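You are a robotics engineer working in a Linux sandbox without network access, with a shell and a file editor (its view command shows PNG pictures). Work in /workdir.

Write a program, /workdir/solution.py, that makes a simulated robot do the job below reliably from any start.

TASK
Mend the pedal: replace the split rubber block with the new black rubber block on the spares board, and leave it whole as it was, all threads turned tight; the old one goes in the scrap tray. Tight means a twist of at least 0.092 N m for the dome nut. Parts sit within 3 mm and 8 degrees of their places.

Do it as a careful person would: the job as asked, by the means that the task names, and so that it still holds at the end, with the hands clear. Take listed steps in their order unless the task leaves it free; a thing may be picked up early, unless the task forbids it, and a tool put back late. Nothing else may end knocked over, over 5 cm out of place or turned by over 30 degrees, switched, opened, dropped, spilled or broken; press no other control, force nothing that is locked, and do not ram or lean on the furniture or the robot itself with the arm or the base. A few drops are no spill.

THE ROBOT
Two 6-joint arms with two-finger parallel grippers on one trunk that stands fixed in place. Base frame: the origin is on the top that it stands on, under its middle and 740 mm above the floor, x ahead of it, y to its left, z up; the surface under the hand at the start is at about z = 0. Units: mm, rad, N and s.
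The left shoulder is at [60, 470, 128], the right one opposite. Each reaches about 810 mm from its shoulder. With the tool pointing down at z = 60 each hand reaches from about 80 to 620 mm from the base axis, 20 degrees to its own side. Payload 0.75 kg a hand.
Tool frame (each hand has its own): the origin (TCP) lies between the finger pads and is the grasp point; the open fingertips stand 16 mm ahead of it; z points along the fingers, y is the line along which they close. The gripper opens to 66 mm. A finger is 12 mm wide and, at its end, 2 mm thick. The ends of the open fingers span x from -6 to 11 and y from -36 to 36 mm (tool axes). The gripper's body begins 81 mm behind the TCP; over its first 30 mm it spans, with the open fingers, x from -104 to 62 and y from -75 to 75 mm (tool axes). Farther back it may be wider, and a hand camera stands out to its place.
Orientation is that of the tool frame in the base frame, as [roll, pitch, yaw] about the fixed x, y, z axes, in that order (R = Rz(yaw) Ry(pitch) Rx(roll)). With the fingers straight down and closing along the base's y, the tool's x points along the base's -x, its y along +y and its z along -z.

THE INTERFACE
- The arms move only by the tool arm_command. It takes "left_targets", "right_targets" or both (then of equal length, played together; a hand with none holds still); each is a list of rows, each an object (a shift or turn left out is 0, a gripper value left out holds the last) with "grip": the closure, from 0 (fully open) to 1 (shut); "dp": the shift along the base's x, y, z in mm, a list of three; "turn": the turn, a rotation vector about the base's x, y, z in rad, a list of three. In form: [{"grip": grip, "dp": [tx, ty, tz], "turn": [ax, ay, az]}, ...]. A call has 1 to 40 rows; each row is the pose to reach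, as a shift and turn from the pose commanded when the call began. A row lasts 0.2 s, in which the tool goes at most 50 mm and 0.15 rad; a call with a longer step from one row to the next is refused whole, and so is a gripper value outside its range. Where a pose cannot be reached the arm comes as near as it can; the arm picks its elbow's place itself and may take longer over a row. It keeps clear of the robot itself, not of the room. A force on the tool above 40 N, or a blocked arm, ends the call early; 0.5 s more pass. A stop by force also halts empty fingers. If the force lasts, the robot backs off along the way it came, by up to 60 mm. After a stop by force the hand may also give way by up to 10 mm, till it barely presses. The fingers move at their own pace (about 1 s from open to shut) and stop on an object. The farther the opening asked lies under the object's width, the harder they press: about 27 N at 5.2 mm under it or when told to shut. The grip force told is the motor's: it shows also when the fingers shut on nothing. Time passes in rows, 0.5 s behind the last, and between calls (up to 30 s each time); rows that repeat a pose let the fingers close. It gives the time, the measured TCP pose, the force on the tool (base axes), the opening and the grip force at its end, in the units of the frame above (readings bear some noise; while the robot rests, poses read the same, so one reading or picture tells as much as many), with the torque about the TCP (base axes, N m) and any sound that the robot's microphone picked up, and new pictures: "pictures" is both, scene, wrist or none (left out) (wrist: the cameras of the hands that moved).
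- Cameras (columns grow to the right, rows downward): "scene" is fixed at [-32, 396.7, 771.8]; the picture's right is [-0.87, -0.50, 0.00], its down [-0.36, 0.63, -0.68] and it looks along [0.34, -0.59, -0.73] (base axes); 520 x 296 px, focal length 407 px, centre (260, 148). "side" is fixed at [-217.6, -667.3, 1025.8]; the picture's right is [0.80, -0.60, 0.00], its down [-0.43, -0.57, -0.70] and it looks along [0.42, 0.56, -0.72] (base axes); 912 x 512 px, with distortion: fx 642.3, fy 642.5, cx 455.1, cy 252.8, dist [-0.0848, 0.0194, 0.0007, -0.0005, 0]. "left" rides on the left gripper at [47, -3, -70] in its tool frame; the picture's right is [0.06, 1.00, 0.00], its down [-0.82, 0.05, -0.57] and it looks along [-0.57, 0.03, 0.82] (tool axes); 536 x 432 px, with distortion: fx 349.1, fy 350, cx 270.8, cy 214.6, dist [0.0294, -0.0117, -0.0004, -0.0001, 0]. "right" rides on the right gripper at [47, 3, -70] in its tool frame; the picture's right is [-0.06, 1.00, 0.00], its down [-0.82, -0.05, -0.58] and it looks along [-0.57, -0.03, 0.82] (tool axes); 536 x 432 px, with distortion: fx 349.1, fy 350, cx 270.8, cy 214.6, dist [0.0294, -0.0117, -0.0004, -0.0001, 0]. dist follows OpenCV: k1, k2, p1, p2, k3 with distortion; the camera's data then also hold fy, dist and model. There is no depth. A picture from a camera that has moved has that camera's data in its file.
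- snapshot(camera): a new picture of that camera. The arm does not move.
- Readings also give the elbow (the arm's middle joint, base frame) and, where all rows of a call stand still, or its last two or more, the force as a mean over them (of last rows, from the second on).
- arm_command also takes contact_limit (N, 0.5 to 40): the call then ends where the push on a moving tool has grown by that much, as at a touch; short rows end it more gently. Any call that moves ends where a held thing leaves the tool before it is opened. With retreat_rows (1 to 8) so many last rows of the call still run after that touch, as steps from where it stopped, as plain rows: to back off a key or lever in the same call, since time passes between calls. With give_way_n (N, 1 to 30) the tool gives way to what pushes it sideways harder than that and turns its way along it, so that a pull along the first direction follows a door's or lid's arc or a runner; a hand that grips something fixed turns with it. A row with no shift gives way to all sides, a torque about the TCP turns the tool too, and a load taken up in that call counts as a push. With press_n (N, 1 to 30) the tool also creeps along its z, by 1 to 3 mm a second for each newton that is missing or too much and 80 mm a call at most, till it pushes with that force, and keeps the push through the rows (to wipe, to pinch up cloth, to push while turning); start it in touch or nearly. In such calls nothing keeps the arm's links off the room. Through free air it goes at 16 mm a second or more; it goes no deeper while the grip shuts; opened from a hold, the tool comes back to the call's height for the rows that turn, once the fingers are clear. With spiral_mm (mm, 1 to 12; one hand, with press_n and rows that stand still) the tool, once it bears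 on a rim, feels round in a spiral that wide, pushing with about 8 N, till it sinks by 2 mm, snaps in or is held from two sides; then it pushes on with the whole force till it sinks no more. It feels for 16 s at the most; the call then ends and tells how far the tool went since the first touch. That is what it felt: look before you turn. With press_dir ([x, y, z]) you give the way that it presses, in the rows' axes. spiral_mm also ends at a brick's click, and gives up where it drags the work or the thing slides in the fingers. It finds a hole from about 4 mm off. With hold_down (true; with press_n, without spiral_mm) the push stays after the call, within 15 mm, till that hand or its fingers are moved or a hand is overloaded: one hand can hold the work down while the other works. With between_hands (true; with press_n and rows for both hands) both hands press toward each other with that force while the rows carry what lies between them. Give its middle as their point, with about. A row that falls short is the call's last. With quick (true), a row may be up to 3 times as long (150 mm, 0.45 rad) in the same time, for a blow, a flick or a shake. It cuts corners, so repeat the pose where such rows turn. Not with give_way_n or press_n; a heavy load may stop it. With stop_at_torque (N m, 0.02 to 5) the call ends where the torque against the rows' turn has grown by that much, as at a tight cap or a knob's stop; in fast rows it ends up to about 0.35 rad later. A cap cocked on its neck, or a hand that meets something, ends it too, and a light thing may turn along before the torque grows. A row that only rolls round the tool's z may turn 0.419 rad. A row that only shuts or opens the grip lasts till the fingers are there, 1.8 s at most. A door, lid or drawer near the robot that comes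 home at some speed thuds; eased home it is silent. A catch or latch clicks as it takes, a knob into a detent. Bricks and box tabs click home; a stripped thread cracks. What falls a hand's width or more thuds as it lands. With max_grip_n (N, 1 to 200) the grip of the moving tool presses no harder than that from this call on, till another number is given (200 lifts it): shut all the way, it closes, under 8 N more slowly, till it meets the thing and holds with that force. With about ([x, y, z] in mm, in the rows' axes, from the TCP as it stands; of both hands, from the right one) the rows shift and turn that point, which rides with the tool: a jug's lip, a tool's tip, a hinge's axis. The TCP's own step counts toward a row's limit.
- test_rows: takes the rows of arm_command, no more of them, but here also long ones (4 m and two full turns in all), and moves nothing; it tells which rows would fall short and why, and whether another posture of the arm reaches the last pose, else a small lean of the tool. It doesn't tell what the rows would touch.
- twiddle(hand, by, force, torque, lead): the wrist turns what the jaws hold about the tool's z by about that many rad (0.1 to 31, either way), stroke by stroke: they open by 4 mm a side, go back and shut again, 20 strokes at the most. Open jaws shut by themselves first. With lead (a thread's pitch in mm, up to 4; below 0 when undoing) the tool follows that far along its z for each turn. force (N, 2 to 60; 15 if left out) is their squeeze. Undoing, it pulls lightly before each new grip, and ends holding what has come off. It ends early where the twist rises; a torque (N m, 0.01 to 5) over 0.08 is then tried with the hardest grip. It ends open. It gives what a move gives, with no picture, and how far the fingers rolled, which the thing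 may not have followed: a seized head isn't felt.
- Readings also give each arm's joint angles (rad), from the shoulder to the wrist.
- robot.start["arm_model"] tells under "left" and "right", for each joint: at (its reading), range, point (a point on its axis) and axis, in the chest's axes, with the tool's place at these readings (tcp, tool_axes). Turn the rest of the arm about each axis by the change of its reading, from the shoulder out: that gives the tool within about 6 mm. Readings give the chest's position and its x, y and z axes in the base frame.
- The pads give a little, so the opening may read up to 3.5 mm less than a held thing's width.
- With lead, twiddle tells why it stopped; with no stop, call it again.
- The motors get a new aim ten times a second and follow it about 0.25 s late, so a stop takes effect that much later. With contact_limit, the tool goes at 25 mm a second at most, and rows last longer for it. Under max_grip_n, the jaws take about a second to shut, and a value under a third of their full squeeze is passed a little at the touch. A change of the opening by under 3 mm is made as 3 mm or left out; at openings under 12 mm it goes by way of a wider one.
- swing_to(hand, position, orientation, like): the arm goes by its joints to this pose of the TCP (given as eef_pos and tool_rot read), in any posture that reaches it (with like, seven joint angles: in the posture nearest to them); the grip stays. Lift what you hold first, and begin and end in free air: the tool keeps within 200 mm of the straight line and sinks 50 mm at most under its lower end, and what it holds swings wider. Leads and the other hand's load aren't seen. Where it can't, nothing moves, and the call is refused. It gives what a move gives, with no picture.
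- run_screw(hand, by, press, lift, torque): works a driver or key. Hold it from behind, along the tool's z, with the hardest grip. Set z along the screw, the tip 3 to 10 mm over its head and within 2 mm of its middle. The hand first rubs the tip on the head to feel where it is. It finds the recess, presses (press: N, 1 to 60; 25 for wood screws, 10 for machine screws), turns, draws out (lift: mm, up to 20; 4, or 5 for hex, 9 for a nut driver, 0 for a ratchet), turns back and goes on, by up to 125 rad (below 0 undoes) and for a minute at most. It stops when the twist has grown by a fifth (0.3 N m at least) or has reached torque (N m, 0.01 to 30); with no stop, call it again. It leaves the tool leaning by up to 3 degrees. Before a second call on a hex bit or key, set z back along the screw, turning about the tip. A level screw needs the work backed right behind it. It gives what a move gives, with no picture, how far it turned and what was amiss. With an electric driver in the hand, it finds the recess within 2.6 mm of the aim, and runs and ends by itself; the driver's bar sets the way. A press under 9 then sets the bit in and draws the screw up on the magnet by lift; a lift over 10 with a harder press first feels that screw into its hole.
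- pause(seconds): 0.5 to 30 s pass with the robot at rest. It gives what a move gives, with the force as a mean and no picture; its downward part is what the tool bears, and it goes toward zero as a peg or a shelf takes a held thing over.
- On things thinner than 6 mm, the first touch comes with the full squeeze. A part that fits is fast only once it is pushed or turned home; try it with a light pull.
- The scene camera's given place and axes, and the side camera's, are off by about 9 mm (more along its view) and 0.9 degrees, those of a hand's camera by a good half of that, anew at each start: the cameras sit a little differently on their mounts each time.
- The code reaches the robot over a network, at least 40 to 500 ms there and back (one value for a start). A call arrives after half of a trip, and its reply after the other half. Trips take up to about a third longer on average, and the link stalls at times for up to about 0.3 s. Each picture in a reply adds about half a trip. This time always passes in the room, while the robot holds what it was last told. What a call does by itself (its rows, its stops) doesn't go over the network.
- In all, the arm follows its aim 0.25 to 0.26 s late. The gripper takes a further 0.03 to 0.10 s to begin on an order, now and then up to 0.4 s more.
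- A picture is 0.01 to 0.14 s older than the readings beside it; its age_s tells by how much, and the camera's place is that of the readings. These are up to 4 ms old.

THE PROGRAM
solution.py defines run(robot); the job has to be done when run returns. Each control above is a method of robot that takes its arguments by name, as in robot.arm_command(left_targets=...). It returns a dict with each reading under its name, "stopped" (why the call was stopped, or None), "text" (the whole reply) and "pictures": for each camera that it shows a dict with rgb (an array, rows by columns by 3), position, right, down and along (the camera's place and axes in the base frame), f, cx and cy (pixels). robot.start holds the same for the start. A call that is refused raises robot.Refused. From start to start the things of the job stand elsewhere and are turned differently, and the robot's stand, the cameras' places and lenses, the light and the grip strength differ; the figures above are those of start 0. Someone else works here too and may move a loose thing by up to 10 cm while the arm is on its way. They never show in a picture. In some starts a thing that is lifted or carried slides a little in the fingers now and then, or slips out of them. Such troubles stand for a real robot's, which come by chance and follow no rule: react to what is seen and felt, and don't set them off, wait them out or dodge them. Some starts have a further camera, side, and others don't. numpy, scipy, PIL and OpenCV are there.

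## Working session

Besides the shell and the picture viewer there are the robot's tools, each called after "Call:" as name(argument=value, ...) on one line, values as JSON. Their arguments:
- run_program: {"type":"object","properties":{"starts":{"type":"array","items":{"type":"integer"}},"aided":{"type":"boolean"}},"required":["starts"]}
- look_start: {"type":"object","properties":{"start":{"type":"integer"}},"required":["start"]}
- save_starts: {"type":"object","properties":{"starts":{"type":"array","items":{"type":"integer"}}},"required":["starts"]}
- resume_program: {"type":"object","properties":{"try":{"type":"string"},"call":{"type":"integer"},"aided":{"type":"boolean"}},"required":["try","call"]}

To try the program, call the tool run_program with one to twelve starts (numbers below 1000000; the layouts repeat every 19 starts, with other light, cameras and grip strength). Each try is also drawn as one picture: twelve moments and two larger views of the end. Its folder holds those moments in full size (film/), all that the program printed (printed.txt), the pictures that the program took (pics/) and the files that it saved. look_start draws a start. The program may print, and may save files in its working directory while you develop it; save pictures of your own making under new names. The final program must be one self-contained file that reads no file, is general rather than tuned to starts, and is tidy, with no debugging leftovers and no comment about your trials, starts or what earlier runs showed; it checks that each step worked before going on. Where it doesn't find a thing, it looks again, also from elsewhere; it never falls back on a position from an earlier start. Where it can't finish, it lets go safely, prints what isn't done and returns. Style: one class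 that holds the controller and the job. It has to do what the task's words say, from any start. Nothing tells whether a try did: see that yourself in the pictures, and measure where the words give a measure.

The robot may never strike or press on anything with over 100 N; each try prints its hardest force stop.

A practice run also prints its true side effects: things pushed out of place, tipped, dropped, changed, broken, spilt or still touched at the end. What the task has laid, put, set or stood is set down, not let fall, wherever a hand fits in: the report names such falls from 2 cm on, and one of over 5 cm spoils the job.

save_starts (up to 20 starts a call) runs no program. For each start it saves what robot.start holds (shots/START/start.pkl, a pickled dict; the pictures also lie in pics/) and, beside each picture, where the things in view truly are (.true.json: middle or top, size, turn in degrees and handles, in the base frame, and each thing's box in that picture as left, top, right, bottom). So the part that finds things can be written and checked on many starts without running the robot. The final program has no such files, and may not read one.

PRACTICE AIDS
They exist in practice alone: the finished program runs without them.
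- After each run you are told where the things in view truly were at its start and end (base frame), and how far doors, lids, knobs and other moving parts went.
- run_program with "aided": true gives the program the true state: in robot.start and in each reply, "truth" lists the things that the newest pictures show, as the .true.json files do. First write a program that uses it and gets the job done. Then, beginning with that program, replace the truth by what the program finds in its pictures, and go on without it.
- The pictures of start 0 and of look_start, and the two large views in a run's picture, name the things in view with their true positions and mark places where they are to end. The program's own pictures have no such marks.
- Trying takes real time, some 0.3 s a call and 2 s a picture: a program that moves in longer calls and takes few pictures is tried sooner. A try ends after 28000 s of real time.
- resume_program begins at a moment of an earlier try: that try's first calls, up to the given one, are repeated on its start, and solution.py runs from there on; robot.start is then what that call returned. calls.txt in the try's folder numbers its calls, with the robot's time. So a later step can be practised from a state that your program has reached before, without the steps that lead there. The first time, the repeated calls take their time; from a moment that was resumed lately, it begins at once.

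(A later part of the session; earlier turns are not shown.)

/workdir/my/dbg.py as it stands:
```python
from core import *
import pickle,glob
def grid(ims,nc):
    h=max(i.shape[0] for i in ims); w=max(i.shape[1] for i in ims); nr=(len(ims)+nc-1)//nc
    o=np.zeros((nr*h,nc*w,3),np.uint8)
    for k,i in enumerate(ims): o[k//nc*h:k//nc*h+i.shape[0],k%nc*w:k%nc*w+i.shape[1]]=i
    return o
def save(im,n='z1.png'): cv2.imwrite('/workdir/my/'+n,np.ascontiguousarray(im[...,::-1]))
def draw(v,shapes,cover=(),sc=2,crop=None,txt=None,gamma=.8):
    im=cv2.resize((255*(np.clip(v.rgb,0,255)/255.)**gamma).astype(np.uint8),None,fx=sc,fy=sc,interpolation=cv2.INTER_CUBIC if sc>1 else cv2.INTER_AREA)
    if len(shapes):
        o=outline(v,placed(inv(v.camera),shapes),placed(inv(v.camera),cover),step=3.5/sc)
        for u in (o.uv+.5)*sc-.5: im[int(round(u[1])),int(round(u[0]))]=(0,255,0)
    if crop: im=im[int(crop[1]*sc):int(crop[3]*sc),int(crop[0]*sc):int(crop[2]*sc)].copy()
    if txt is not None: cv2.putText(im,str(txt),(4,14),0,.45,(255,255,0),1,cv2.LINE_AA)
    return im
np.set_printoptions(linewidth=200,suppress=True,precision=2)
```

```bash
cd /workdir/my; wc -l core.py job.py harness.py; cat core.py
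```

```text
  505 core.py
 1038 job.py
   86 harness.py
 1629 total
import itertools
from types import SimpleNamespace as Record

import cv2
import numpy as np
from numpy.linalg import inv, norm
from scipy.ndimage import gaussian_filter1d
from scipy.optimize import least_squares
from scipy.spatial import ConvexHull
from scipy.spatial.transform import Rotation

# ---------------------------------------------------------------- poses (4 x 4; mm, rad)

X, Y, Z = np.eye(3)
PI = np.pi


def turn(vector):
    return cv2.Rodrigues(np.asarray(vector, float))[0]


def rotvec(R):
    return Rotation.from_matrix(R).as_rotvec()


def frame(p=(0, 0, 0), R=np.eye(3)):
    T = np.eye(4)
    T[:3, :3], T[:3, 3] = R, p
    return T


def flat(x=0, y=0, z=0, yaw=0):
    return frame((x, y, z), turn(Z * yaw))


def spun(axis, angle):
    return frame(R=turn(axis * angle))


def carry(T, points):
    return np.asarray(points, float) @ T[:3, :3].T + T[:3, 3]


def twist(x):
    return frame(x[:3], turn(x[3:]))


def untwist(T):
    return np.r_[T[:3, 3], rotvec(T[:3, :3])]


def gap(A, B):
    """Shift and turn, in base axes, that take pose B to pose A."""
    return np.r_[A[:3, 3] - B[:3, 3], rotvec(A[:3, :3] @ B[:3, :3].T)]


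def yaw_of(T):
    return np.arctan2(T[1, 0], T[0, 0])


def wrap(angle, period=2 * PI):
    return (angle + period / 2) % period - period / 2


def facing(T, like):
    """A pose, or the one turned half round on the spot, whichever is more like another."""
    return T if like is None or T[:3, 0] @ like[:3, 0] >= 0 else frame(T[:3, 3], turn(Z * PI) @ T[:3, :3])


def between(A, B, share):
    step = gap(B, A) * share
    return frame(A[:3, 3] + step[:3], turn(step[3:]) @ A[:3, :3])


def pointing_down(p, yaw=0., lean=0.):
    """A tool pose with the fingers down, turned by yaw and leant about the closing line."""
    return frame(p, turn(Z * yaw) @ np.diag([-1., 1, -1]) @ turn(Y * lean))


# ---------------------------------------------------------------- the arm

SHOULDER = np.array([60., 470, 128])
MIRROR = {'left': np.array([-1, 1, 1, -1, 1, -1.]), 'right': np.ones(6)}
UPPER_ARM, FOREARM, HAND, LONGEST = np.array([59.7, 0, 300]), 300., 199.7, 594.
LOWEST = np.array([-2.9, -1.7, .36, -2.9, .25, -2.95])
HIGHEST = np.array([2.9, 1.17, 3., 2.9, 2.12, 2.95])
DEAD_BAND = np.array([.003, .016, .006, .003, .004, .004])


def forward(shoulder, q):
    T = frame(shoulder)
    shifts = (0 * Z, 0 * Z, UPPER_ARM, FOREARM * Z, 0 * Z, 0 * Z)
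    for axis, shift, angle in zip((Z, Y, Y, Z, Y, Z), shifts, q):
        T = T @ frame(shift, turn(axis * angle))
    return T @ frame(HAND * Z)


def backward(shoulder, T, roll=0.):
    """Joint angles for a tool pose (elbow up, last joint nearest to roll), or None."""
    wrist = T[:3, 3] - HAND * T[:3, 2] - shoulder
    upper, span = norm(UPPER_ARM), norm(wrist)
    bend = (span ** 2 - upper ** 2 - FOREARM ** 2) / (2 * upper * FOREARM)
    if abs(bend) >= 1:
        return None
    bend, crank = np.arccos(bend), np.arctan2(UPPER_ARM[0], UPPER_ARM[2])
    waist = np.arctan2(wrist[1], wrist[0])
    lift = (np.arctan2(norm(wrist[:2]), wrist[2]) - crank
            - np.arctan2(FOREARM * np.sin(bend), upper + FOREARM * np.cos(bend)))
    R = (turn(Z * waist) @ turn(Y * (lift + bend + crank))).T @ T[:3, :3]
    return np.array([waist, lift, bend + crank, np.arctan2(R[1, 2], R[0, 2]),
                     np.arccos(np.clip(R[2, 2], -1, 1)),
                     roll + wrap(np.arctan2(R[2, 1], -R[2, 0]) - roll)])


def reach_for(shoulder, T, roll=0., most=1.2):
    """Joint angles for a tool pose; at arm's length the tool leans as much as it has to."""
    out = T[:3, 3] - shoulder
    axis = np.cross(out, Z) / norm(out[:2])
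    for lean in np.arange(0, most + .001, .004):
        R = turn(axis * lean) @ T[:3, :3]
        if norm(out - HAND * R[:, 2]) < LONGEST:
            return backward(shoulder, frame(T[:3, 3], R), roll)
    return None


# ---------------------------------------------------------------- shapes: lists of convex solids

def solid(points, tone='any', creases=True, cut=None):
    """The hull of the points. Its tone says how its outline stands out in a picture.

    cut: a height at which it is only cut off, and has no edges.
    """
    points = np.asarray(points, float)
    hull = ConvexHull(points)
    planes = hull.equations
    edges = [(np.delete(corners, k), (planes[i], planes[j]))
             for i, (corners, beside) in enumerate(zip(hull.simplices, hull.neighbors))
             for k, j in enumerate(beside) if j > i and planes[i, :3] @ planes[j, :3] < .9999]
    edges = [edge for edge in edges if (points[edge[0], 2] != cut).any()]
    ends, faces = (np.array(column) for column in zip(*edges))
    sharp = ((faces[:, 0, :3] * faces[:, 1, :3]).sum(1) < .9) & creases
    return Record(points=points, ends=ends, faces=faces, sharp=sharp, tone=tone,
                  planes=np.unique(planes.round(5), axis=0))


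def placed(T, shape):
    back = inv(T)
    return [Record(points=carry(T, s.points), ends=s.ends, faces=s.faces @ back, sharp=s.sharp,
                   tone=s.tone, planes=s.planes @ back) for s in shape]


def apart(shape, other):
    """A lower bound of the distance between two shapes."""
    def beyond(a, b):
        return (b.points @ a.planes[:, :3].T + a.planes[:, 3]).min(0).max()
    return min((max(beyond(a, b), beyond(b, a)) for a in shape for b in other), default=np.inf)


def box(length, width, z0, z1, x=0., y=0.):
    return [(x + a * length / 2, y + b * width / 2, z)
            for a in (-1, 1) for b in (-1, 1) for z in (z0, z1)]


def lathe(rings, sides=16):
    angles = (np.arange(sides) + .5) * 2 * PI / sides
    return [(r * np.cos(a), r * np.sin(a), z) for r, z in rings for a in angles]


TIP = 16.2
FINGER = np.array([(8.47, -.05, TIP), (8.47, 1.52, TIP), (-1.51, -.05, TIP), (-1.51, 1.52, TIP),
                   (14.49, 2.98, -14), (14.49, 14.94, -14), (-12.38, 2.98, -14), (-12.38, 14.94, -14)])
FINGER_END = [[solid(FINGER * (1, side, 1), 'dark', False, -14)] for side in (-1, 1)]
FINGER_WHOLE = [[solid(np.vstack([FINGER[:4], FINGER[:4] + 2.2 * (FINGER[4:] - FINGER[:4])])
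                       * (1, side, 1))] for side in (-1, 1)]


def fingers(width, halves=FINGER_WHOLE):
    return placed(flat(y=-width / 2), halves[0]) + placed(flat(y=width / 2), halves[1])


HAND_BODY = [solid(box(166, 64, -150, -81, x=-21) + box(68, 150, -115, -81)), solid(box(46, 46, -81, -60, x=50)),
             solid(box(56, 130, -81, -50)), solid(box(90, 90, -240, -140))]
POLE = [solid(lathe([(56, 0), (56, 85)], 8)), solid(lathe([(32, 85), (32, 900)], 8))]
TABLE = [solid(box(3000, 3000, -300, 0))]

# The pedal's frame stands on the table under its middle, with x along the row of rods.
RODS, BLOCK_SEAT, PLATE_SEAT, NUT_SEAT, NUT_FREE, ROD_TOP = 34., 88., 121., 124., 130.2, 134.
FAR_EDGE = 520.
HOLDER = [solid(box(128.8, 98.8, 0, 35), 'blue')]
FRAME = [solid(box(100, 32, 35, ROD_TOP))]
SPINDLE = [solid(lathe([(7.6, 124.4), (3.9, 134)]))]
ROD_PAIR = [solid(lathe([(3, 55), (3, ROD_TOP - .8), (2.3, ROD_TOP)]) + X * x, cut=55) for x in (RODS, -RODS)]
BLOCK = [solid(box(23.5, 23.5, -33, 33), 'dark', False)]
SPLIT_BLOCK = [solid(box(23.5, 23.5, -33, 33), 'grey', False)]
PLATE = [solid(points, 'grey') for points in (box(93.4, 26.4, 0, 3.4), box(35.7, 1.4, 0, 10.7, y=-13.8),
                                              box(35.7, 1.4, 0, 10.7, y=13.8))]
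NUT = placed(spun(Z, PI / 6), [solid(lathe([(6.95, 0), (6.95, 10.5)], 6), 'copper'),
                               solid(lathe([(5.6, 10.5), (3.05, 15.5)]), 'copper', False)])
TRAY = [solid(box(150, 120, 0, 30), 'red')]
BOARD = [solid(box(180, 140, 0, 12))]
LEAFLET = [solid(box(193, 440, 0, 1, x=96.5) + box(2, 440, 264, 265, x=96.5))]


# ---------------------------------------------------------------- fitting shapes to pictures

def make_view(picture):
    """A picture without distortion, with its camera."""
    rgb, f = picture['rgb'], picture['f']
    K = np.array([[f, 0, picture['cx']], [0, f, picture['cy']], [0, 0, 1]])
    if 'dist' in picture:
        lens = K.copy()
        lens[1, 1] = picture['fy']
        maps = cv2.initUndistortRectifyMap(lens, np.asarray(picture['dist'], float), None, K,
                                           rgb.shape[1::-1], cv2.CV_32FC1)
        rgb = cv2.remap(rgb, *maps, cv2.INTER_CUBIC, borderMode=cv2.BORDER_REPLICATE)
    axes = np.array([picture['right'], picture['down'], picture['along']]).T
    return Record(rgb=rgb, f=f, centre=K[:2, 2] - .5, size=np.array(rgb.shape[1::-1]),
                  camera=frame(picture['position'], Rotation.from_matrix(axes).as_matrix()))


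def pixels(view, P):
    return P[..., :2] / np.maximum(P[..., 2:], 1e-3) * view.f + view.centre


def hidden(P, shape, margin=0.):
    """Which points (camera frame) lie behind a solid of the shape."""
    behind = np.zeros(len(P), bool)
    for s in shape:
        slope = P @ s.planes[:, :3].T
        slope[np.abs(slope) < 1e-9] = 1e-9
        t = (margin - .03 - s.planes[:, 3]) / slope
        behind |= np.where(slope < 0, t, 0).max(1) < np.minimum(np.where(slope > 0, t, 1).min(1), 1)
    return behind


def outline(view, shape, cover=(), step=4.):
    """Points along the visible edges of a shape (camera frame), with their outward normals."""
    rows = []
    for k, s in enumerate(shape):
        front = s.faces[:, :, 3] > 0
        rim = front[:, 0] != front[:, 1]
        A, B = s.points[s.ends[:, 0]], s.points[s.ends[:, 1]]
        use = (rim | (front.all(1) & s.sharp)) & (A[:, 2] > 8) & (B[:, 2] > 8)
        A, B, rim = A[use], B[use], rim[use]
        along = pixels(view, B) - pixels(view, A)
        length = norm(along, axis=1) + 1e-9
        count = np.clip(np.round(length / step), 1, 200).astype(int)
        edge = np.repeat(np.arange(len(count)), count)
        t = (np.arange(count.sum()) - np.repeat(np.cumsum(count) - count, count) + .5) / count[edge]
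        P = A[edge] + t[:, None] * (B - A)[edge]
        N = (along[:, ::-1] * (1, -1) / length[:, None])[edge]
        N *= np.sign((N * (pixels(view, P) - pixels(view, s.points.mean(0)))).sum(1))[:, None]
        rows.append(np.c_[P, N, (length / count / step)[edge], rim[edge], np.full(len(edge), k)])
    rows = np.vstack(rows)
    uv = pixels(view, rows[:, :3])
    rows = rows[((uv > 3) & (uv < view.size - 4)).all(1)]
    rows = rows[~hidden(rows[:, :3], shape) & ~hidden(rows[:, :3], cover, .8)]
    part = rows[:, 7].astype(int)
    tone = np.where(rows[:, 6] > 0, np.array([s.tone for s in shape])[part], 'any')
    return Record(P=rows[:, :3], uv=pixels(view, rows[:, :3]), N=rows[:, 3:5], weight=rows[:, 5],
                  part=part, tone=tone)


def edges_across(view, line, reach):
    """Offsets and strengths (0 to 1) of the picture's edges across each point of an outline."""
    step = max(.5, reach / 20)
    offsets = np.arange(-reach, reach + step / 2, step)
    profile, rgb = 0, view.rgb.astype(np.float32)
    for aside in (-1.5, 0, 1.5):
        at = (line.uv + aside * line.N[:, ::-1] * (1, -1))[:, None] + offsets[:, None] * line.N[:, None]
        profile = profile + cv2.remap(rgb, at.astype(np.float32), None, cv2.INTER_LINEAR,
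                                      borderMode=cv2.BORDER_REPLICATE) / 3
    blur = max(.7 / step, .8)
    slope = gaussian_filter1d(profile, blur, axis=1, order=1, mode='nearest') * blur * 2.5
    level = gaussian_filter1d(profile, 3 * blur, axis=1, mode='nearest')
    copper = np.maximum(slope / (level + 12) @ (-1, 0, 1), 0)
    slope /= level.mean(2, keepdims=True) + 30
    r = norm(slope, axis=2) / 1.7
    r[line.tone == 'copper'] = copper[line.tone == 'copper']
    for tone, colour in (('blue', (1, 0, -1)), ('dark', (1 / 3, 1 / 3, 1 / 3))):
        r[line.tone == tone] = np.maximum(slope[line.tone == tone] @ colour, 0)
    before, r, after = r[:, :-2], r[:, 1:-1], r[:, 2:]
    fine = np.clip(.5 * (before - after) / np.minimum(before - 2 * r + after, -1e-9), -1, 1)
    return offsets[1:-1] + fine * step, ((r >= before) & (r > after)) * r ** 2 / (r ** 2 + .12 ** 2)


def fit(view, shape, pose, spread, cover=(), reaches=(10, 6, 3, 3), expected=None):
    """Moves a shape from pose till its edges lie on those of the picture.

    spread: how far (3 shifts, 3 turns, in the shape's own axes) it may be from the expected pose.
    """
    to_camera = inv(view.camera)
    T, T0 = to_camera @ pose, to_camera @ (pose if expected is None else expected)
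    cover = placed(to_camera, cover)
    prior = np.diag(1 / np.asarray(spread, float) ** 2)
    for reach in reaches:
        line = outline(view, placed(T, shape), cover)
        if len(line.P) < 6:
            return Record(pose=pose, score=0., length=0., info=np.zeros((6, 6)))
        offsets, strength = edges_across(view, line, reach + 2)
        M = carry(inv(T), line.P)
        for sigma in np.geomspace(reach * .6, max(reach * .2, .6), 6):
            P = carry(T, M)
            off = offsets - ((pixels(view, P) - line.uv) * line.N).sum(1)[:, None]
            pull = strength * np.exp(-.5 * (off / sigma) ** 2)
            total = pull.sum(1)
            weight = line.weight * total / (total + .3) / (2 * sigma) ** 2
            G = np.c_[line.N, -(line.N * P[:, :2]).sum(1) / P[:, 2]] * (view.f / P[:, 2:]) @ T[:3, :3]
            J = np.c_[G, np.cross(M, G)]
            info = J.T @ (J * weight[:, None])
            drive = J.T @ (weight * (pull * off).sum(1) / (total + 1e-9)) - prior @ untwist(inv(T0) @ T)
            T = T @ twist(np.linalg.solve(info + prior, drive))
    hits = (strength * np.exp(-.5 * off ** 2)).max(1)
    return Record(pose=view.camera @ T, score=hits @ line.weight / line.weight.sum(),
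                  length=line.weight.sum(), info=info)


# ---------------------------------------------------------------- finding things by their colour

def painted(view, shape):
    """The pixels that a shape covers."""
    image = np.zeros(view.rgb.shape[:2], np.uint8)
    to_camera = inv(view.camera)
    for s in shape:
        P = carry(to_camera, s.points)
        P = P[P[:, 2] > 5]
        if len(P) > 2:
            corners = np.round(np.clip(pixels(view, P), -3e4, 3e4) * 8).astype(np.int32)
            cv2.fillConvexPoly(image, cv2.convexHull(corners), 1, shift=3)
    return image > 0


def grown(mask, by):
    return cv2.dilate(mask.astype(np.uint8), np.ones((2 * by + 1,) * 2, np.uint8)) > 0


def ground(view, uv, height):
    """Where a pixel's ray comes down to a height."""
    ray = view.camera[:3, :3] @ np.r_[(uv - view.centre) / view.f, 1]
    return view.camera[:3, 3] + ray * (height - view.camera[2, 3]) / min(ray[2], -.1)


def colours(view):
    """Masks of the colours that tell the things apart, measured against the table's wood."""
    level = np.log(cv2.GaussianBlur(view.rgb, (0, 0), 1) + np.float32(8))
    red, yellow = level[..., 0] - level[..., 1], level[..., 1] - level[..., 2]
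    light = level.mean(2)
    usual = np.array([.27, .34, 4.8])
    samples = np.stack([red, yellow, light], -1)[::6, ::6].reshape(-1, 3)
    for radius in (.18, .13, .1):
        near = samples[(norm(samples[:, :2] - usual[:2], axis=1) < radius) & (samples[:, 2] > 3.9)]
        if len(near) > 300:
            usual = np.median(near, axis=0)
    red, yellow, light = red - usual[0], yellow - usual[1], light - usual[2]
    blue, scarlet = (red + yellow < -.56) & (yellow < -.28), (red - 1.2 * yellow > .42) & (yellow < -.06)
    return {'wood': (np.hypot(red, yellow) < .14) & (light > -.7),
            'blue': blue & (light > -1),
            'red': scarlet & (light > -1),
            'any blue': blue,
            'any red': scarlet | (red > .45) & (yellow < .05),
            'dark': light < np.where(yellow < -.2, -.55, -.75),
            'grey': (red + yellow < -.22) | (yellow < -.15) & (red < .2),
            'copper': ~grown(~grown((red > .1) & (yellow > -.1) & (light > -1.5) & ~scarlet, 2), 2),
            'white': (np.hypot(red + .18, yellow + .24) < .11) & (light > -.1)}


def filled(view, shape, cover):
    """The share of a shape's uncovered pixels that have its colour."""
    part = painted(view, shape) & ~painted(view, cover)
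    return (part & colours(view)[shape[0].tone]).sum() / (part.sum() + 1)


def patches(view, tone, cover):
    """The uncovered pixels, those with a tone, and those of the plain tops that things may stand on."""
    masks = colours(view)
    clear = ~grown(painted(view, [s for s in cover if s.tone not in ('blue', 'red')]), 3)
    own, plain = masks[tone], masks['wood']
    for base in (s for s in cover if s.tone in ('blue', 'red')):
        top = painted(view, [Record(points=base.points[base.points[:, 2] > base.points[:, 2].mean()])])
        clear &= ~grown(painted(view, [base]), 3) | ~grown(~top, 3)
        bare = top & masks['any ' + base.tone]
        own, plain = own & ~bare, plain | bare
    return Record(tone=tone, clear=clear, own=own & clear, plain=plain)


def slide(view, masks, shape, T, rounds):
    """Slides a shape over the table onto the patch of its colour, and rates how well it fills it."""
    body = np.vstack([s.points for s in shape if s.tone == masks.tone])
    middle = body.mean(0)
    window = middle + (body - middle) * 1.25 + np.sign(body - middle) * 4

    def shown(*parts):
        return painted(view, [Record(points=carry(T, points)) for points in parts])

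    def centre(patch):
        m = cv2.moments(patch.view(np.uint8), True)
        return ground(view, np.array([m['m10'], m['m01']]) / m['m00'], carry(T, middle)[2])

    for left in range(rounds, -1, -1):
        seen = masks.clear & ~shown(*(s.points for s in shape if s.tone != masks.tone))
        expected, around = shown(body) & seen, shown(window) & seen
        patch = around & masks.own
        if not expected.any() or not patch.any():
            return Record(pose=T, overlap=0., share=0.)
        if left:
            T = frame((centre(patch) - centre(expected)) * (1, 1, 0)) @ T
    ring = around & ~expected
    alone = min(1, 4 * (ring & masks.plain).sum() / (ring.sum() + 1))
    return Record(pose=T, overlap=alone * (expected & patch).sum() / (expected | patch).sum(),
                  share=expected.sum() / area_of(view, carry(T, body)))


def area_of(view, points):
    uv = pixels(view, carry(inv(view.camera), points))
    return cv2.contourArea(cv2.convexHull(uv.astype(np.float32))) + 1


def on_table(spot):
    """Whether a spot is on the part of the table where the work lies, away from the arms' feet."""
    x, y = spot[0], abs(spot[1])
    return -100 < x < FAR_EDGE and y < 480 and np.hypot(x - SHOULDER[0], y - SHOULDER[1]) > 150


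def match(view, shape, rests, cover):
    """Poses on the table in which a shape fills a patch of its first solid's colour, the best first.

    rests: the ways in which it may stand, as poses over the origin.
    """
    masks, found = patches(view, shape[0].tone, cover), []
    _, _, stats, centres = cv2.connectedComponentsWithStats(grown(masks.own, 1).view(np.uint8))
    for k, rest in itertools.product(np.argsort(-stats[1:, 4])[:12] + 1, rests):
        points = carry(rest, shape[0].points)
        spot = ground(view, centres[k], points[:, 2].mean()) * (1, 1, 0)
        if on_table(spot) and .15 < stats[k, 4] / area_of(view, points + spot) < 3:
            best = max((slide(view, masks, shape, flat(*spot, yaw) @ rest, 2) for yaw in np.arange(0, PI, PI / 8)),
                       key=lambda m: m.overlap)
            for step in (PI / 16, PI / 32):
                T = best.pose
                best = max((slide(view, masks, shape, frame(T[:3, 3], turn(Z * a) @ T[:3, :3]), 2)
                            for a in (-step, 0, step)), key=lambda m: m.overlap)
            found.append(best)
    least = .3 if masks.tone == 'copper' else .5
    return sorted((m for m in found if m.share > .3 and m.overlap > least), key=lambda m: -m.overlap)


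# ---------------------------------------------------------------- a plan of the table

CELL = 4.
CELLS = np.stack(np.meshgrid(np.arange(40, 640, CELL), np.arange(-440, 480, CELL), [0.], indexing='ij'),
                 -1)[:, :, 0]


def cell_of(points):
    cells = np.clip(((points - CELLS[0, 0]) / CELL).round().astype(int), 0, np.array(CELLS.shape) - 1)
    return cells[..., 0], cells[..., 1]


def table_plan(views, covers):
    """For each cell of the table, the share of the pictures that show there wood, paper and an edge."""
    counts = np.zeros((4,) + CELLS.shape[:2], np.float32)
    for view, cover in zip(views, covers):
        masks, clear = colours(view), ~grown(painted(view, cover), 4)
        light = np.log(cv2.GaussianBlur(view.rgb, (0, 0), 1).mean(2) + 8)
        edges = grown(np.abs(light - cv2.GaussianBlur(light, (0, 0), 3)) > .06, 2)
        P = carry(inv(view.camera), CELLS)
        near = (P[..., 2] > 0) & (norm(P, axis=2) < 640)
        uv = pixels(view, P).astype(np.float32)
        for count, mask in zip(counts, (masks['wood'], masks['white'], edges, clear)):
            count += near * cv2.remap((mask & clear).view(np.uint8), uv, None, cv2.INTER_NEAREST)
    wood, paper, edges = counts[:3] / np.maximum(counts[3], 1)
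    return Record(wood=wood, paper=paper, edges=edges)


def leaflet_on(plan):
    """The pose of the standing leaflet: the foot line of the largest patch of paper."""
    paper = (plan.paper > .4) & (plan.wood < .25)
    paper = cv2.morphologyEx(paper.view(np.uint8), cv2.MORPH_OPEN, np.ones((2, 2), np.uint8))
    count, labels, stats, _ = cv2.connectedComponentsWithStats(grown(paper, 2).view(np.uint8))
    if count < 2 or stats[1:, 4].max() * CELL ** 2 < 15000:
        return None
    points = CELLS[(labels == 1 + np.argmax(stats[1:, 4])) & (paper > 0)]

    def depth(yaw):
        behind = points @ turn(Z * yaw)[:, 0]
        return behind.mean() - np.percentile(behind, 3)

    T = spun(Z, min(np.arange(-.5, .5, .02), key=depth))
    points = carry(inv(T), points)
    foot = np.percentile(points[:, 0], 2)
    return T @ flat(foot, np.percentile(points[points[:, 0] < foot + 40, 1], (1, 99)).mean())


def board_on(plan):
    """The pose of the spares board: a rectangle of edges round plain wood."""
    edges = plan.edges * (cv2.blur(plan.wood, (5, 5)) > .6)
    around = np.mgrid[-32:33, -32:33].transpose(1, 2, 0) * CELL
    best = .25, None
    for yaw in np.arange(0, PI, PI / 60):
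        out = (np.abs(around @ turn(Z * yaw)[:2, :2]) - (90, 70)).max(2)
        rim, inside = (np.float32(m / m.sum()) for m in (np.abs(out) < 5, out < -12))
        score = (cv2.filter2D(edges, -1, rim - inside, borderType=cv2.BORDER_CONSTANT)
                 * cv2.filter2D(plan.wood, -1, inside, borderType=cv2.BORDER_CONSTANT))
        if score.max() > best[0]:
            best = score.max(), flat(*CELLS.reshape(-1, 3)[np.argmax(score)], yaw)
    return best[1]
```

```bash
cd /workdir/my; sed -n 1,420p job.py
```

```text
from core import *

# ---------------------------------------------------------------- the job

USUAL_ERRORS = np.array([.03, .02, .02, .04, .03, .03, 4, 4, 4, .008, .008, .008])
SIGHT = np.array([-.4, 0, .917])
HEX, PITCH = PI / 3, 1.
TIGHT = .15  # N m as read at the wrist: the 0.092 that is asked for, plus the reading's noise and friction

# How a part is held, in its own frame: the fingers close along y, on a width of `across`, and their tips
# pass the point at height `pinch` by `depth`. Its foot lies at height `foot`. `twins` are the turns that make
# no difference to it, `sides` the further ones by which a grasp may differ.
NUT_HOLD = Record(across=12, opening=22, pinch=6., depth=3., foot=0., sides=[flat()],
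                  twins=[spun(Z, k * HEX) for k in range(6)])
PLATE_HOLD = Record(across=29, opening=44, pinch=6.5, depth=3.5, foot=0., sides=[flat(), spun(Z, PI)],
                    twins=[flat()])
BLOCK_HOLD = Record(across=24, opening=40, pinch=18., depth=10., foot=-33., sides=[flat()],
                    twins=[spun(Z, k * PI / 2) @ spun(X, end) for k in range(4) for end in (0, PI)])

# The ways in which things may rest on a level top.
NUT_RESTS = [flat(), flat(z=6) @ spun(Y, PI / 2) @ flat(z=-7, yaw=PI / 2)]
BLOCK_RESTS = [flat(z=33), flat(z=12) @ spun(Y, PI / 2)]


def sighting(view, found, shift, angle):
    """A fit as a measurement in its camera's frame, no surer than that shift and angle."""
    spread = inv(found.info + np.eye(6) * 1e-4) + np.diag([shift ** 2] * 3 + [angle ** 2] * 3)
    return Record(view=view, back=inv(found.pose) @ view.camera, weight=np.linalg.cholesky(inv(spread)).T)


class PedalJob:
    def __init__(self, robot):
        self.robot, self.reading = robot, robot.start
        self.arms = []
        for name, side in (('left', 1), ('right', -1)):
            arm = Record(name=name, side=side, shoulder=SHOULDER * (1, side, 1),
                         offsets=np.zeros(6), play=np.zeros(6), load=None, finger_fits=[])
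            read = self.motors(arm)[1]
            arm.aim = self.motors(arm)[0]
            arm.mount = arm.stated_mount = inv(read) @ make_view(robot.start['pictures'][name]).camera
            self.arms.append(arm)
        self.views, self.pedal_fits, self.pedal = [], [], flat()
        self.things = []
        self.holder = self.add('holder', HOLDER + SPINDLE + ROD_PAIR, flat())
        self.plate = self.add('end plate', PLATE, flat(z=PLATE_SEAT), PLATE_HOLD)
        self.nuts = [self.add(name, NUT, flat(x, 0, NUT_SEAT, PI / 2), NUT_HOLD, NUT_RESTS)
                     for name, x in (('first dome nut', RODS), ('second dome nut', -RODS))]
        self.old, self.kept = (self.add(name, SPLIT_BLOCK, flat(x, z=BLOCK_SEAT), BLOCK_HOLD, BLOCK_RESTS)
                               for name, x in (('split block', RODS), ('sound block', -RODS)))
        self.new = self.add('new block', BLOCK, None, BLOCK_HOLD, BLOCK_RESTS)
        self.new.seat = self.old.seat
        for nut in self.nuts:
            nut.seat = flat(nut.pose[0, 3], z=NUT_FREE)
        self.tray = self.add('scrap tray', TRAY)
        self.leaflet, self.board = self.add('leaflet', LEAFLET), self.add('spares board', BOARD)
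        self.pedal_found, self.free, self.tries = False, None, 0

    def note(self, *words):
        pass

    # ------------------------------------------------------------ what is where

    def add(self, name, shape, seat=None, hold=None, rests=(flat(),)):
        """A thing is `on` the 'table', the 'pedal' or an arm, which its pose is relative to, or not yet found.

        seat: its pose on the pedal, if it begins there. It isn't `sure` when it has to be looked for.
        """
        self.things.append(Record(name=name, shape=shape, hold=hold, rests=rests, seat=seat, pose=seat,
                                  on=None if seat is None else 'pedal', sure=seat is not None))
        return self.things[-1]

    def holder_of(self, thing):
        return next((arm for arm in self.arms if arm.load is thing), None)

    def where(self, thing):
        if thing.on == 'arm':
            return self.tool(self.holder_of(thing)) @ thing.pose
        return self.pedal @ thing.pose if thing.on == 'pedal' else thing.pose

    def pedal_shape(self, *without):
        return [s for t in self.things if t.on == 'pedal' and not any(t is w for w in without)
                for s in placed(t.pose, t.shape)]

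    def scene(self, *without):
        places = ('table', 'pedal') if self.pedal_found else ('table',)
        return POLE + [s for t in self.things if t.on in places and not any(t is w for w in without)
                       for s in placed(self.where(t), t.shape)]

    def hand(self, arm, width=None):
        """The hand with what it holds, in the tool's frame."""
        load = placed(arm.load.pose, arm.load.shape) if arm.load else []
        return fingers(self.width(arm) if width is None else width) + HAND_BODY + load

    # ------------------------------------------------------------ readings

    def motors(self, arm):
        """The joint angles and the tool's pose as the motors read them."""
        R = Rotation.from_euler('xyz', self.reading[arm.name + '_tool_rot']).as_matrix()
        return (np.delete(self.reading[arm.name + '_joint angles'], 2) * MIRROR[arm.name],
                frame(self.reading[arm.name + '_eef_pos'], R))

    def tool(self, arm, motors=None, offsets=None):
        """Where the tool truly is, as far as the calibration tells."""
        q, read = motors or self.motors(arm)
        offsets = arm.offsets if offsets is None else offsets
        return forward(arm.shoulder, q + offsets) @ inv(forward(arm.shoulder, q)) @ read

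    def joints(self, arm):
        q = self.motors(arm)[0] + arm.offsets
        exact = backward(arm.shoulder, self.tool(arm), q[5])
        return q if exact is None else exact

    def width(self, arm):
        return self.reading[arm.name + '_width']

    def look(self, arm):
        view = make_view(self.robot.snapshot(camera=arm.name)['pictures'][arm.name])
        view.arm, view.motors, view.width = arm, self.motors(arm), self.width(arm)
        view.camera = self.tool(arm) @ arm.mount
        return view

    def fingers_in(self, view):
        return placed(view.camera @ inv(view.arm.mount), fingers(view.width))

    # ------------------------------------------------------------ motion

    def reset(self, arm, q):
        """Swings to a posture, after which the commanded pose is known exactly."""
        T = forward(arm.shoulder, q)
        self.reading = self.robot.swing_to(
            hand=arm.name, position=T[:3, 3].tolist(), like=np.insert(q * MIRROR[arm.name], 2, 0).tolist(),
            orientation=Rotation.from_matrix(T[:3, :3]).as_euler('xyz').tolist())
        arm.aim, arm.play = q, np.zeros(6)

    def follow(self, arm, path, width=None, until=None, **options):
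        """Plays joint angles row by row, taking up the dead band of each joint that turns back.

        Tells whether it got to the end. A stop is an error unless its reason holds the words `until`.
        """
        q, aim, play, aims = self.joints(arm), arm.aim, arm.play, []
        for goal in path:
            pushed = np.clip(play + (goal - q) / .002, -1, 1) * (np.abs(goal - q) > 1e-7)
            aim = np.clip(aim + goal - q + DEAD_BAND * (pushed - play), LOWEST - (0, 0, .06, 0, 0, 0), HIGHEST)
            q, play = goal, pushed
            aims.append(aim)
        arm.play = play
        grip = {} if width is None else {'grip': 1 - width / 66}
        for first in range(0, len(aims), 40):
            start = forward(arm.shoulder, arm.aim)
            steps = [gap(forward(arm.shoulder, aim), start) for aim in aims[first:first + 40]]
            rows = [dict(dp=step[:3].tolist(), turn=step[3:].tolist(), **grip) for step in steps]
            self.reading = self.robot.arm_command(**{arm.name + '_targets': rows}, **options)
            arm.aim = aims[first + len(steps) - 1]
            stopped = self.reading['stopped']
            if stopped and 'the measured one' in stopped:
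                arm.aim, arm.play = self.motors(arm)[0], np.zeros(6)
            if stopped and (until is None or until not in stopped):
                raise RuntimeError(f'the {arm.name} arm was stopped: {stopped}')
            if stopped:
                return False
            if 'out of reach' in self.reading['text']:
                raise RuntimeError(f'the {arm.name} arm fell short')
        return True

    def swing(self, arm, q, goal):
        """Rows from one posture to another, joint by joint."""
        poses = [forward(arm.shoulder, step) for step in np.linspace(q, goal, 5)]
        speed = 4 * np.max([norm(gap(A, B).reshape(2, 3), axis=1) for A, B in zip(poses, poses[1:])], axis=0)
        return list(np.linspace(q, goal, int(max(speed[0] / 22, speed[1] / .1)) + 2)[1:])

    def reach(self, arm, pose, roll=0.):
        q = reach_for(arm.shoulder, pose, roll)
        if q is None:
            raise RuntimeError(f'a place is out of reach of the {arm.name} arm')
        return q

    def line(self, arm, q, pose, step=20.):
        """Rows that take the tool straight from a posture to a pose."""
        start, path = forward(arm.shoulder, q), [q]
        far = norm(gap(pose, start).reshape(2, 3), axis=1)
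        for share in np.linspace(0, 1, int(max(far[0] / step, far[1] / .08)) + 2)[1:]:
            path.append(self.reach(arm, between(start, pose, share), path[-1][5]))
        return path[1:]

    def posture(self, arm, pose, lean=0.):
        """The joint angles for a pose, if the arm gets there without leaning by more than that."""
        q = reach_for(arm.shoulder, pose, most=lean)
        return q if q is not None and self.allowed(arm, q, .05) else None

    def allowed(self, arm, q, margin=0.):
        return (LOWEST + margin < q - arm.offsets).all() and (q - arm.offsets < HIGHEST - margin).all()

    def room(self, arm, path, *without, width=None):
        """The least distance of the hand from the table and the things on it, over some postures."""
        hand, scene = self.hand(arm, width), self.scene(*without) + TABLE
        return min(apart(placed(forward(arm.shoulder, q), hand), scene) for q in path)

    def route(self, arm, goal):
        """The lowest way to a posture that keeps clear of everything, or None."""
        def raised(q, level):
            T = forward(arm.shoulder, q)
            return self.line(arm, q, flat(z=level - T[2, 3]) @ T) if level > T[2, 3] else [q]

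        q, best = self.joints(arm), (8, None)
        for detour, level in itertools.product((False, True), range(130, 350, 30)):
            up, down = raised(q, level), raised(goal, level)[::-1] + [goal]
            stops = [up[-1]] + [np.r_[self.home(arm)[:5], roll] for roll in (q[5], goal[5]) if detour] + down[:1]
            across = [row for a, b in zip(stops, stops[1:]) for row in self.swing(arm, a, b)]
            room = min(25, self.room(arm, up[-1:] + across))
            if room > best[0] + 1 and all(self.allowed(arm, row) for row in up[1:] + down):
                best = room, up + up[-1:] + across + down
            if best[0] >= 24:
                break
        return best[1]

    def travel(self, arm, goal, width=None):
        path = self.route(arm, goal)
        if path is None:
            raise RuntimeError(f'the {arm.name} hand has no free way')
        self.follow(arm, path, width)

    def go(self, arm, pose, width=None, step=20., near=.8, tries=4):
        """Goes straight to a pose, and makes up for falling short."""
        for _ in range(tries):
            path = self.line(arm, self.joints(arm), pose, step)
            self.follow(arm, path, width)
            off = gap(forward(arm.shoulder, path[-1]), self.tool(arm))
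            self.note('go', off * (1, 1, 1, 57, 57, 57), 'lag', ((arm.aim - self.motors(arm)[0]) * 1e3).round())
            if norm(off[:3]) < near and norm(off[3:]) < near / 60:
                break

    def roll(self, q, to, step=.4):
        """Rows that only turn the last joint."""
        return list(np.linspace(q, np.r_[q[:5], to], int(abs(to - q[5]) / step) + 2))

    def grip(self, arm, width, **options):
        self.follow(arm, [self.joints(arm)], width, **options)

    def home(self, arm):
        return backward(arm.shoulder, pointing_down((290, 400 * arm.side, 300), -.3 * arm.side))

    def viewpoints(self, arm, target, distances, room=25):
        """Postures in which the hand's camera has a point in view, ahead of the fingers."""
        for yaw, lean, tilt, distance in itertools.product(np.arange(-PI, PI, PI / 6), (.45, .2, -.1, -.4, -.7),
                                                           (0, -.3, .3), distances):
            R = (pointing_down(target, yaw, lean) @ spun(X, tilt))[:3, :3]
            q = self.posture(arm, frame(target - R @ (arm.mount[:3, 3] + distance * SIGHT), R))
            if q is not None and self.room(arm, [q]) > room:
                yield q

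    # ------------------------------------------------------------ calibration

    def fit_fingers(self, view):
        """Finds the fingers in a picture, which tells how the camera sits on its hand."""
        arm, shape = view.arm, fingers(view.width, FINGER_END)
        expected, spread = view.camera @ inv(arm.stated_mount), (5, 5, 7, .01, .01, .01)
        starts = [view.camera @ inv(arm.mount)]
        if not arm.finger_fits:
            starts += [expected @ flat(x, y, z) for x in (-5, 5) for y in (-5, 5) for z in (-7, 7)]
        best = max((fit(view, shape, T, spread, reaches=(24, 12, 6, 3, 3), expected=expected) for T in starts),
                   key=lambda f: f.score)
        if best.score > .65:
            arm.finger_fits.append(sighting(view, best, .15, .001))
            self.calibrate()

    def calibrate(self):
        """Joint offsets and camera mounts that best explain all fits of the fingers and the pedal."""
        def unpack(x):
            return {arm.name: (part[:6], arm.stated_mount @ twist(part[6:]))
                    for arm, part in zip(self.arms, x[:24].reshape(2, 12))}

        def misfits(x):
            errors, pedal = unpack(x), flat(x[24], x[25], 0, x[26])
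            rows = [x[:24] / np.tile(USUAL_ERRORS, 2)]
            for arm in self.arms:
                tool = inv(errors[arm.name][1])
                rows += [s.weight @ untwist(s.back @ tool) for s in arm.finger_fits]
            for s in self.pedal_fits:
                offsets, mount = errors[s.view.arm.name]
                camera = self.tool(s.view.arm, s.view.motors, offsets) @ mount
                rows.append(s.weight @ untwist(s.back @ inv(camera) @ pedal))
            return np.concatenate(rows)

        start = [np.r_[arm.offsets, untwist(inv(arm.stated_mount) @ arm.mount)] for arm in self.arms]
        start = np.r_[start[0], start[1], self.pedal[:2, 3], yaw_of(self.pedal)]
        scale = np.r_[USUAL_ERRORS, USUAL_ERRORS, 10, 10, .03]
        result = least_squares(lambda step: misfits(start + step * scale), np.zeros(27), loss='soft_l1',
                               f_scale=2., max_nfev=25, ftol=1e-4)
        x = start + result.x * scale
        for arm in self.arms:
            arm.offsets, arm.mount = unpack(x)[arm.name]
        self.pedal = flat(x[24], x[25], 0, x[26])
        for view in self.views:
            view.camera = self.tool(view.arm, view.motors) @ view.arm.mount
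        return norm(result.fun[len(result.fun) - 6 * len(self.pedal_fits):].reshape(-1, 6), axis=1)

    def fit_pedal(self, view):
        """The pedal's pose as one picture shows it, or None."""
        shape, cover = self.pedal_shape(), self.fingers_in(view)
        starts = [self.pedal] + [facing(m.pose, self.pedal) for m in match(view, shape, [flat()], cover)[:2]]
        fits = [fit(view, shape, T, (30, 30, 20, .06, .06, .15), cover, (20, 12, 6, 3, 3)) for T in starts]
        masks = patches(view, 'blue', cover)
        fits = [f for f in fits if f.score > .45 and slide(view, masks, shape, f.pose, 0).overlap > .55]
        return max(fits, key=lambda f: f.score, default=None)

    def learn_arm(self, arm):
        """Looks at the pedal from many sides, and so learns the arm's errors."""
        choice = sorted(self.viewpoints(arm, carry(self.pedal, (0, 0, 80)), (210, 265, 320), 40),
                        key=lambda q: forward(arm.shoulder, q)[2, 2])
        choice = np.array(choice[:max(25, sum(forward(arm.shoulder, q)[2, 2] < -.87 for q in choice))])
        weights, chosen, misfits = (1, 1, 1, 1.5, 1.5, .4), [], None
        far = -norm((choice - self.joints(arm)) * weights, axis=1)
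        for _ in range(8):
            chosen.append(choice[np.argmax(far)])
            far = np.min([norm((choice - q) * weights, axis=1) for q in chosen], axis=0)
        for q in chosen[:1] + sorted(chosen[1:], key=lambda q: q[5]):
            if self.route(arm, q) is None:
                continue
            self.travel(arm, q)
            view = self.look(arm)
            self.views.append(view)
            found = self.fit_pedal(view)
            self.note('cal', arm.name, found and (round(found.score, 2), gap(found.pose, self.pedal) * (1, 1, 1, 57, 57, 57)))
            if found:
                self.pedal_fits.append(sighting(view, found, .35, .002))
                misfits = self.calibrate()
        self.travel(arm, self.home(arm))
        self.note('misfits', misfits, arm.offsets * 1e3)
        if sum(s.view.arm is arm for s in self.pedal_fits) < 3 or np.percentile(misfits, 80) > 10:
            raise RuntimeError(f'the {arm.name} hand\'s pictures of the pedal do not agree')

    # ------------------------------------------------------------ finding things

    def survey(self):
        """Pictures of the table from above."""
        views = []
        for arm in self.arms:
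            self.use(arm)
            self.travel(arm, self.home(arm))
            for bearing, radius, width in ((.6, 270, 22), (.95, 300, 66), (1.4, 280, 66), (1.15, 430, 66)):
                yaw = -arm.side * bearing
                pose = pointing_down(arm.shoulder + turn(Z * yaw) @ (radius, 0, 180), yaw, .2)
                goal = self.reach(arm, pose)
                self.follow(arm, self.swing(arm, self.joints(arm), goal) + [goal] * 2, None if arm.load else width)
                views.append(self.look(arm))
        return views

    def candidates(self, views, shape, rests, cover):
        """Where a thing may be, going by all these pictures; the likeliest first."""
        found = [m for view in views for m in match(view, shape, rests, self.fingers_in(view) + cover)]
        ranked = []
        while found:
            spots = np.array([m.pose[:2, 3] for m in found])
            near = norm(spots[:, None] - spots, axis=2) < 55
            worth = np.array([m.overlap ** 2 * min(m.share, .8) for m in found])
            group = near[np.argmax(near @ worth)]
            ranked.append(found[np.argmax(worth * group)].pose)
            found = [m for m, taken in zip(found, group) if not taken]
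        return ranked

    def map_table(self):
        """Finds the leaflet, the board and the free parts of the table."""
        plan = table_plan(self.views, [self.fingers_in(view) + self.scene(self.leaflet, self.board)
                                       for view in self.views])
        for thing, pose in ((self.leaflet, leaflet_on(plan)), (self.board, board_on(plan))):
            thing.pose, thing.on = pose, None if pose is None else 'table'
        self.free = cv2.distanceTransform(np.pad((plan.wood > .7) & (plan.edges < .4), 1).view(np.uint8),
                                          cv2.DIST_L2, 5)[1:-1, 1:-1] * CELL

    def locate_pedal(self, views):
        found = self.candidates(views, self.pedal_shape(), [flat()], POLE)
        if not found:
            raise RuntimeError('the pedal is not to be seen')
        self.pedal, self.pedal_found = facing(found[0], self.pedal), True

    def get_ready(self):
        self.views, self.pedal_fits = [], []
        for arm in self.arms:
            self.reset(arm, self.home(arm))
        self.views = self.survey()
        for view in sorted(self.views, key=lambda view: -view.width):
            self.fit_fingers(view)
        self.locate_pedal(self.views)
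        self.map_table()
        for arm in self.arms:
            self.use(arm)
            self.learn_arm(arm)
        self.map_table()
        self.find_split_block()
        self.holder.sure = True

    def see_pedal(self, view, *without):
        """Follows the pedal in a picture from near by."""
        cover = self.fingers_in(view) + self.load_in(view)
        found = fit(view, self.pedal_shape(*without), self.pedal, (8, 8, 2, .01, .01, .04), cover, (12, 6, 3, 3),
                    flat(*self.pedal[:2, 3], 0, yaw_of(self.pedal)))
        self.note('pedal', round(found.score, 2), int(found.length), gap(found.pose @ flat(z=125), self.pedal @ flat(z=125)) * (1, 1, 1, 57, 57, 57))
        if found.length > 30:
            if found.score < .33:
                raise RuntimeError('the pedal is not where it was')
            self.pedal = found.pose

    def load_in(self, view):
        load = view.arm.load
        return placed(view.camera @ inv(view.arm.mount) @ load.pose, load.shape) if load else []

    def find_split_block(self):
        """Turns the pedal's frame so that its x points to the paler, perished block."""
        paler = []
        for view in self.views:
            light = np.log(view.rgb.mean(2) + 8)
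            ends = [light[painted(view, placed(self.where(block), [solid(box(12, 12, -25, 15))]))
                          & ~painted(view, self.fingers_in(view) + self.scene(block, self.holder))]
                    for block in (self.old, self.kept)]
            if min(map(len, ends)) > 60:
                paler.append(np.median(ends[0]) - np.median(ends[1]))
        self.note('paler', np.array(paler))
        if not paler or abs(np.median(paler)) < .2:
            raise RuntimeError('neither block looks split')
        if np.median(paler) < 0:
```

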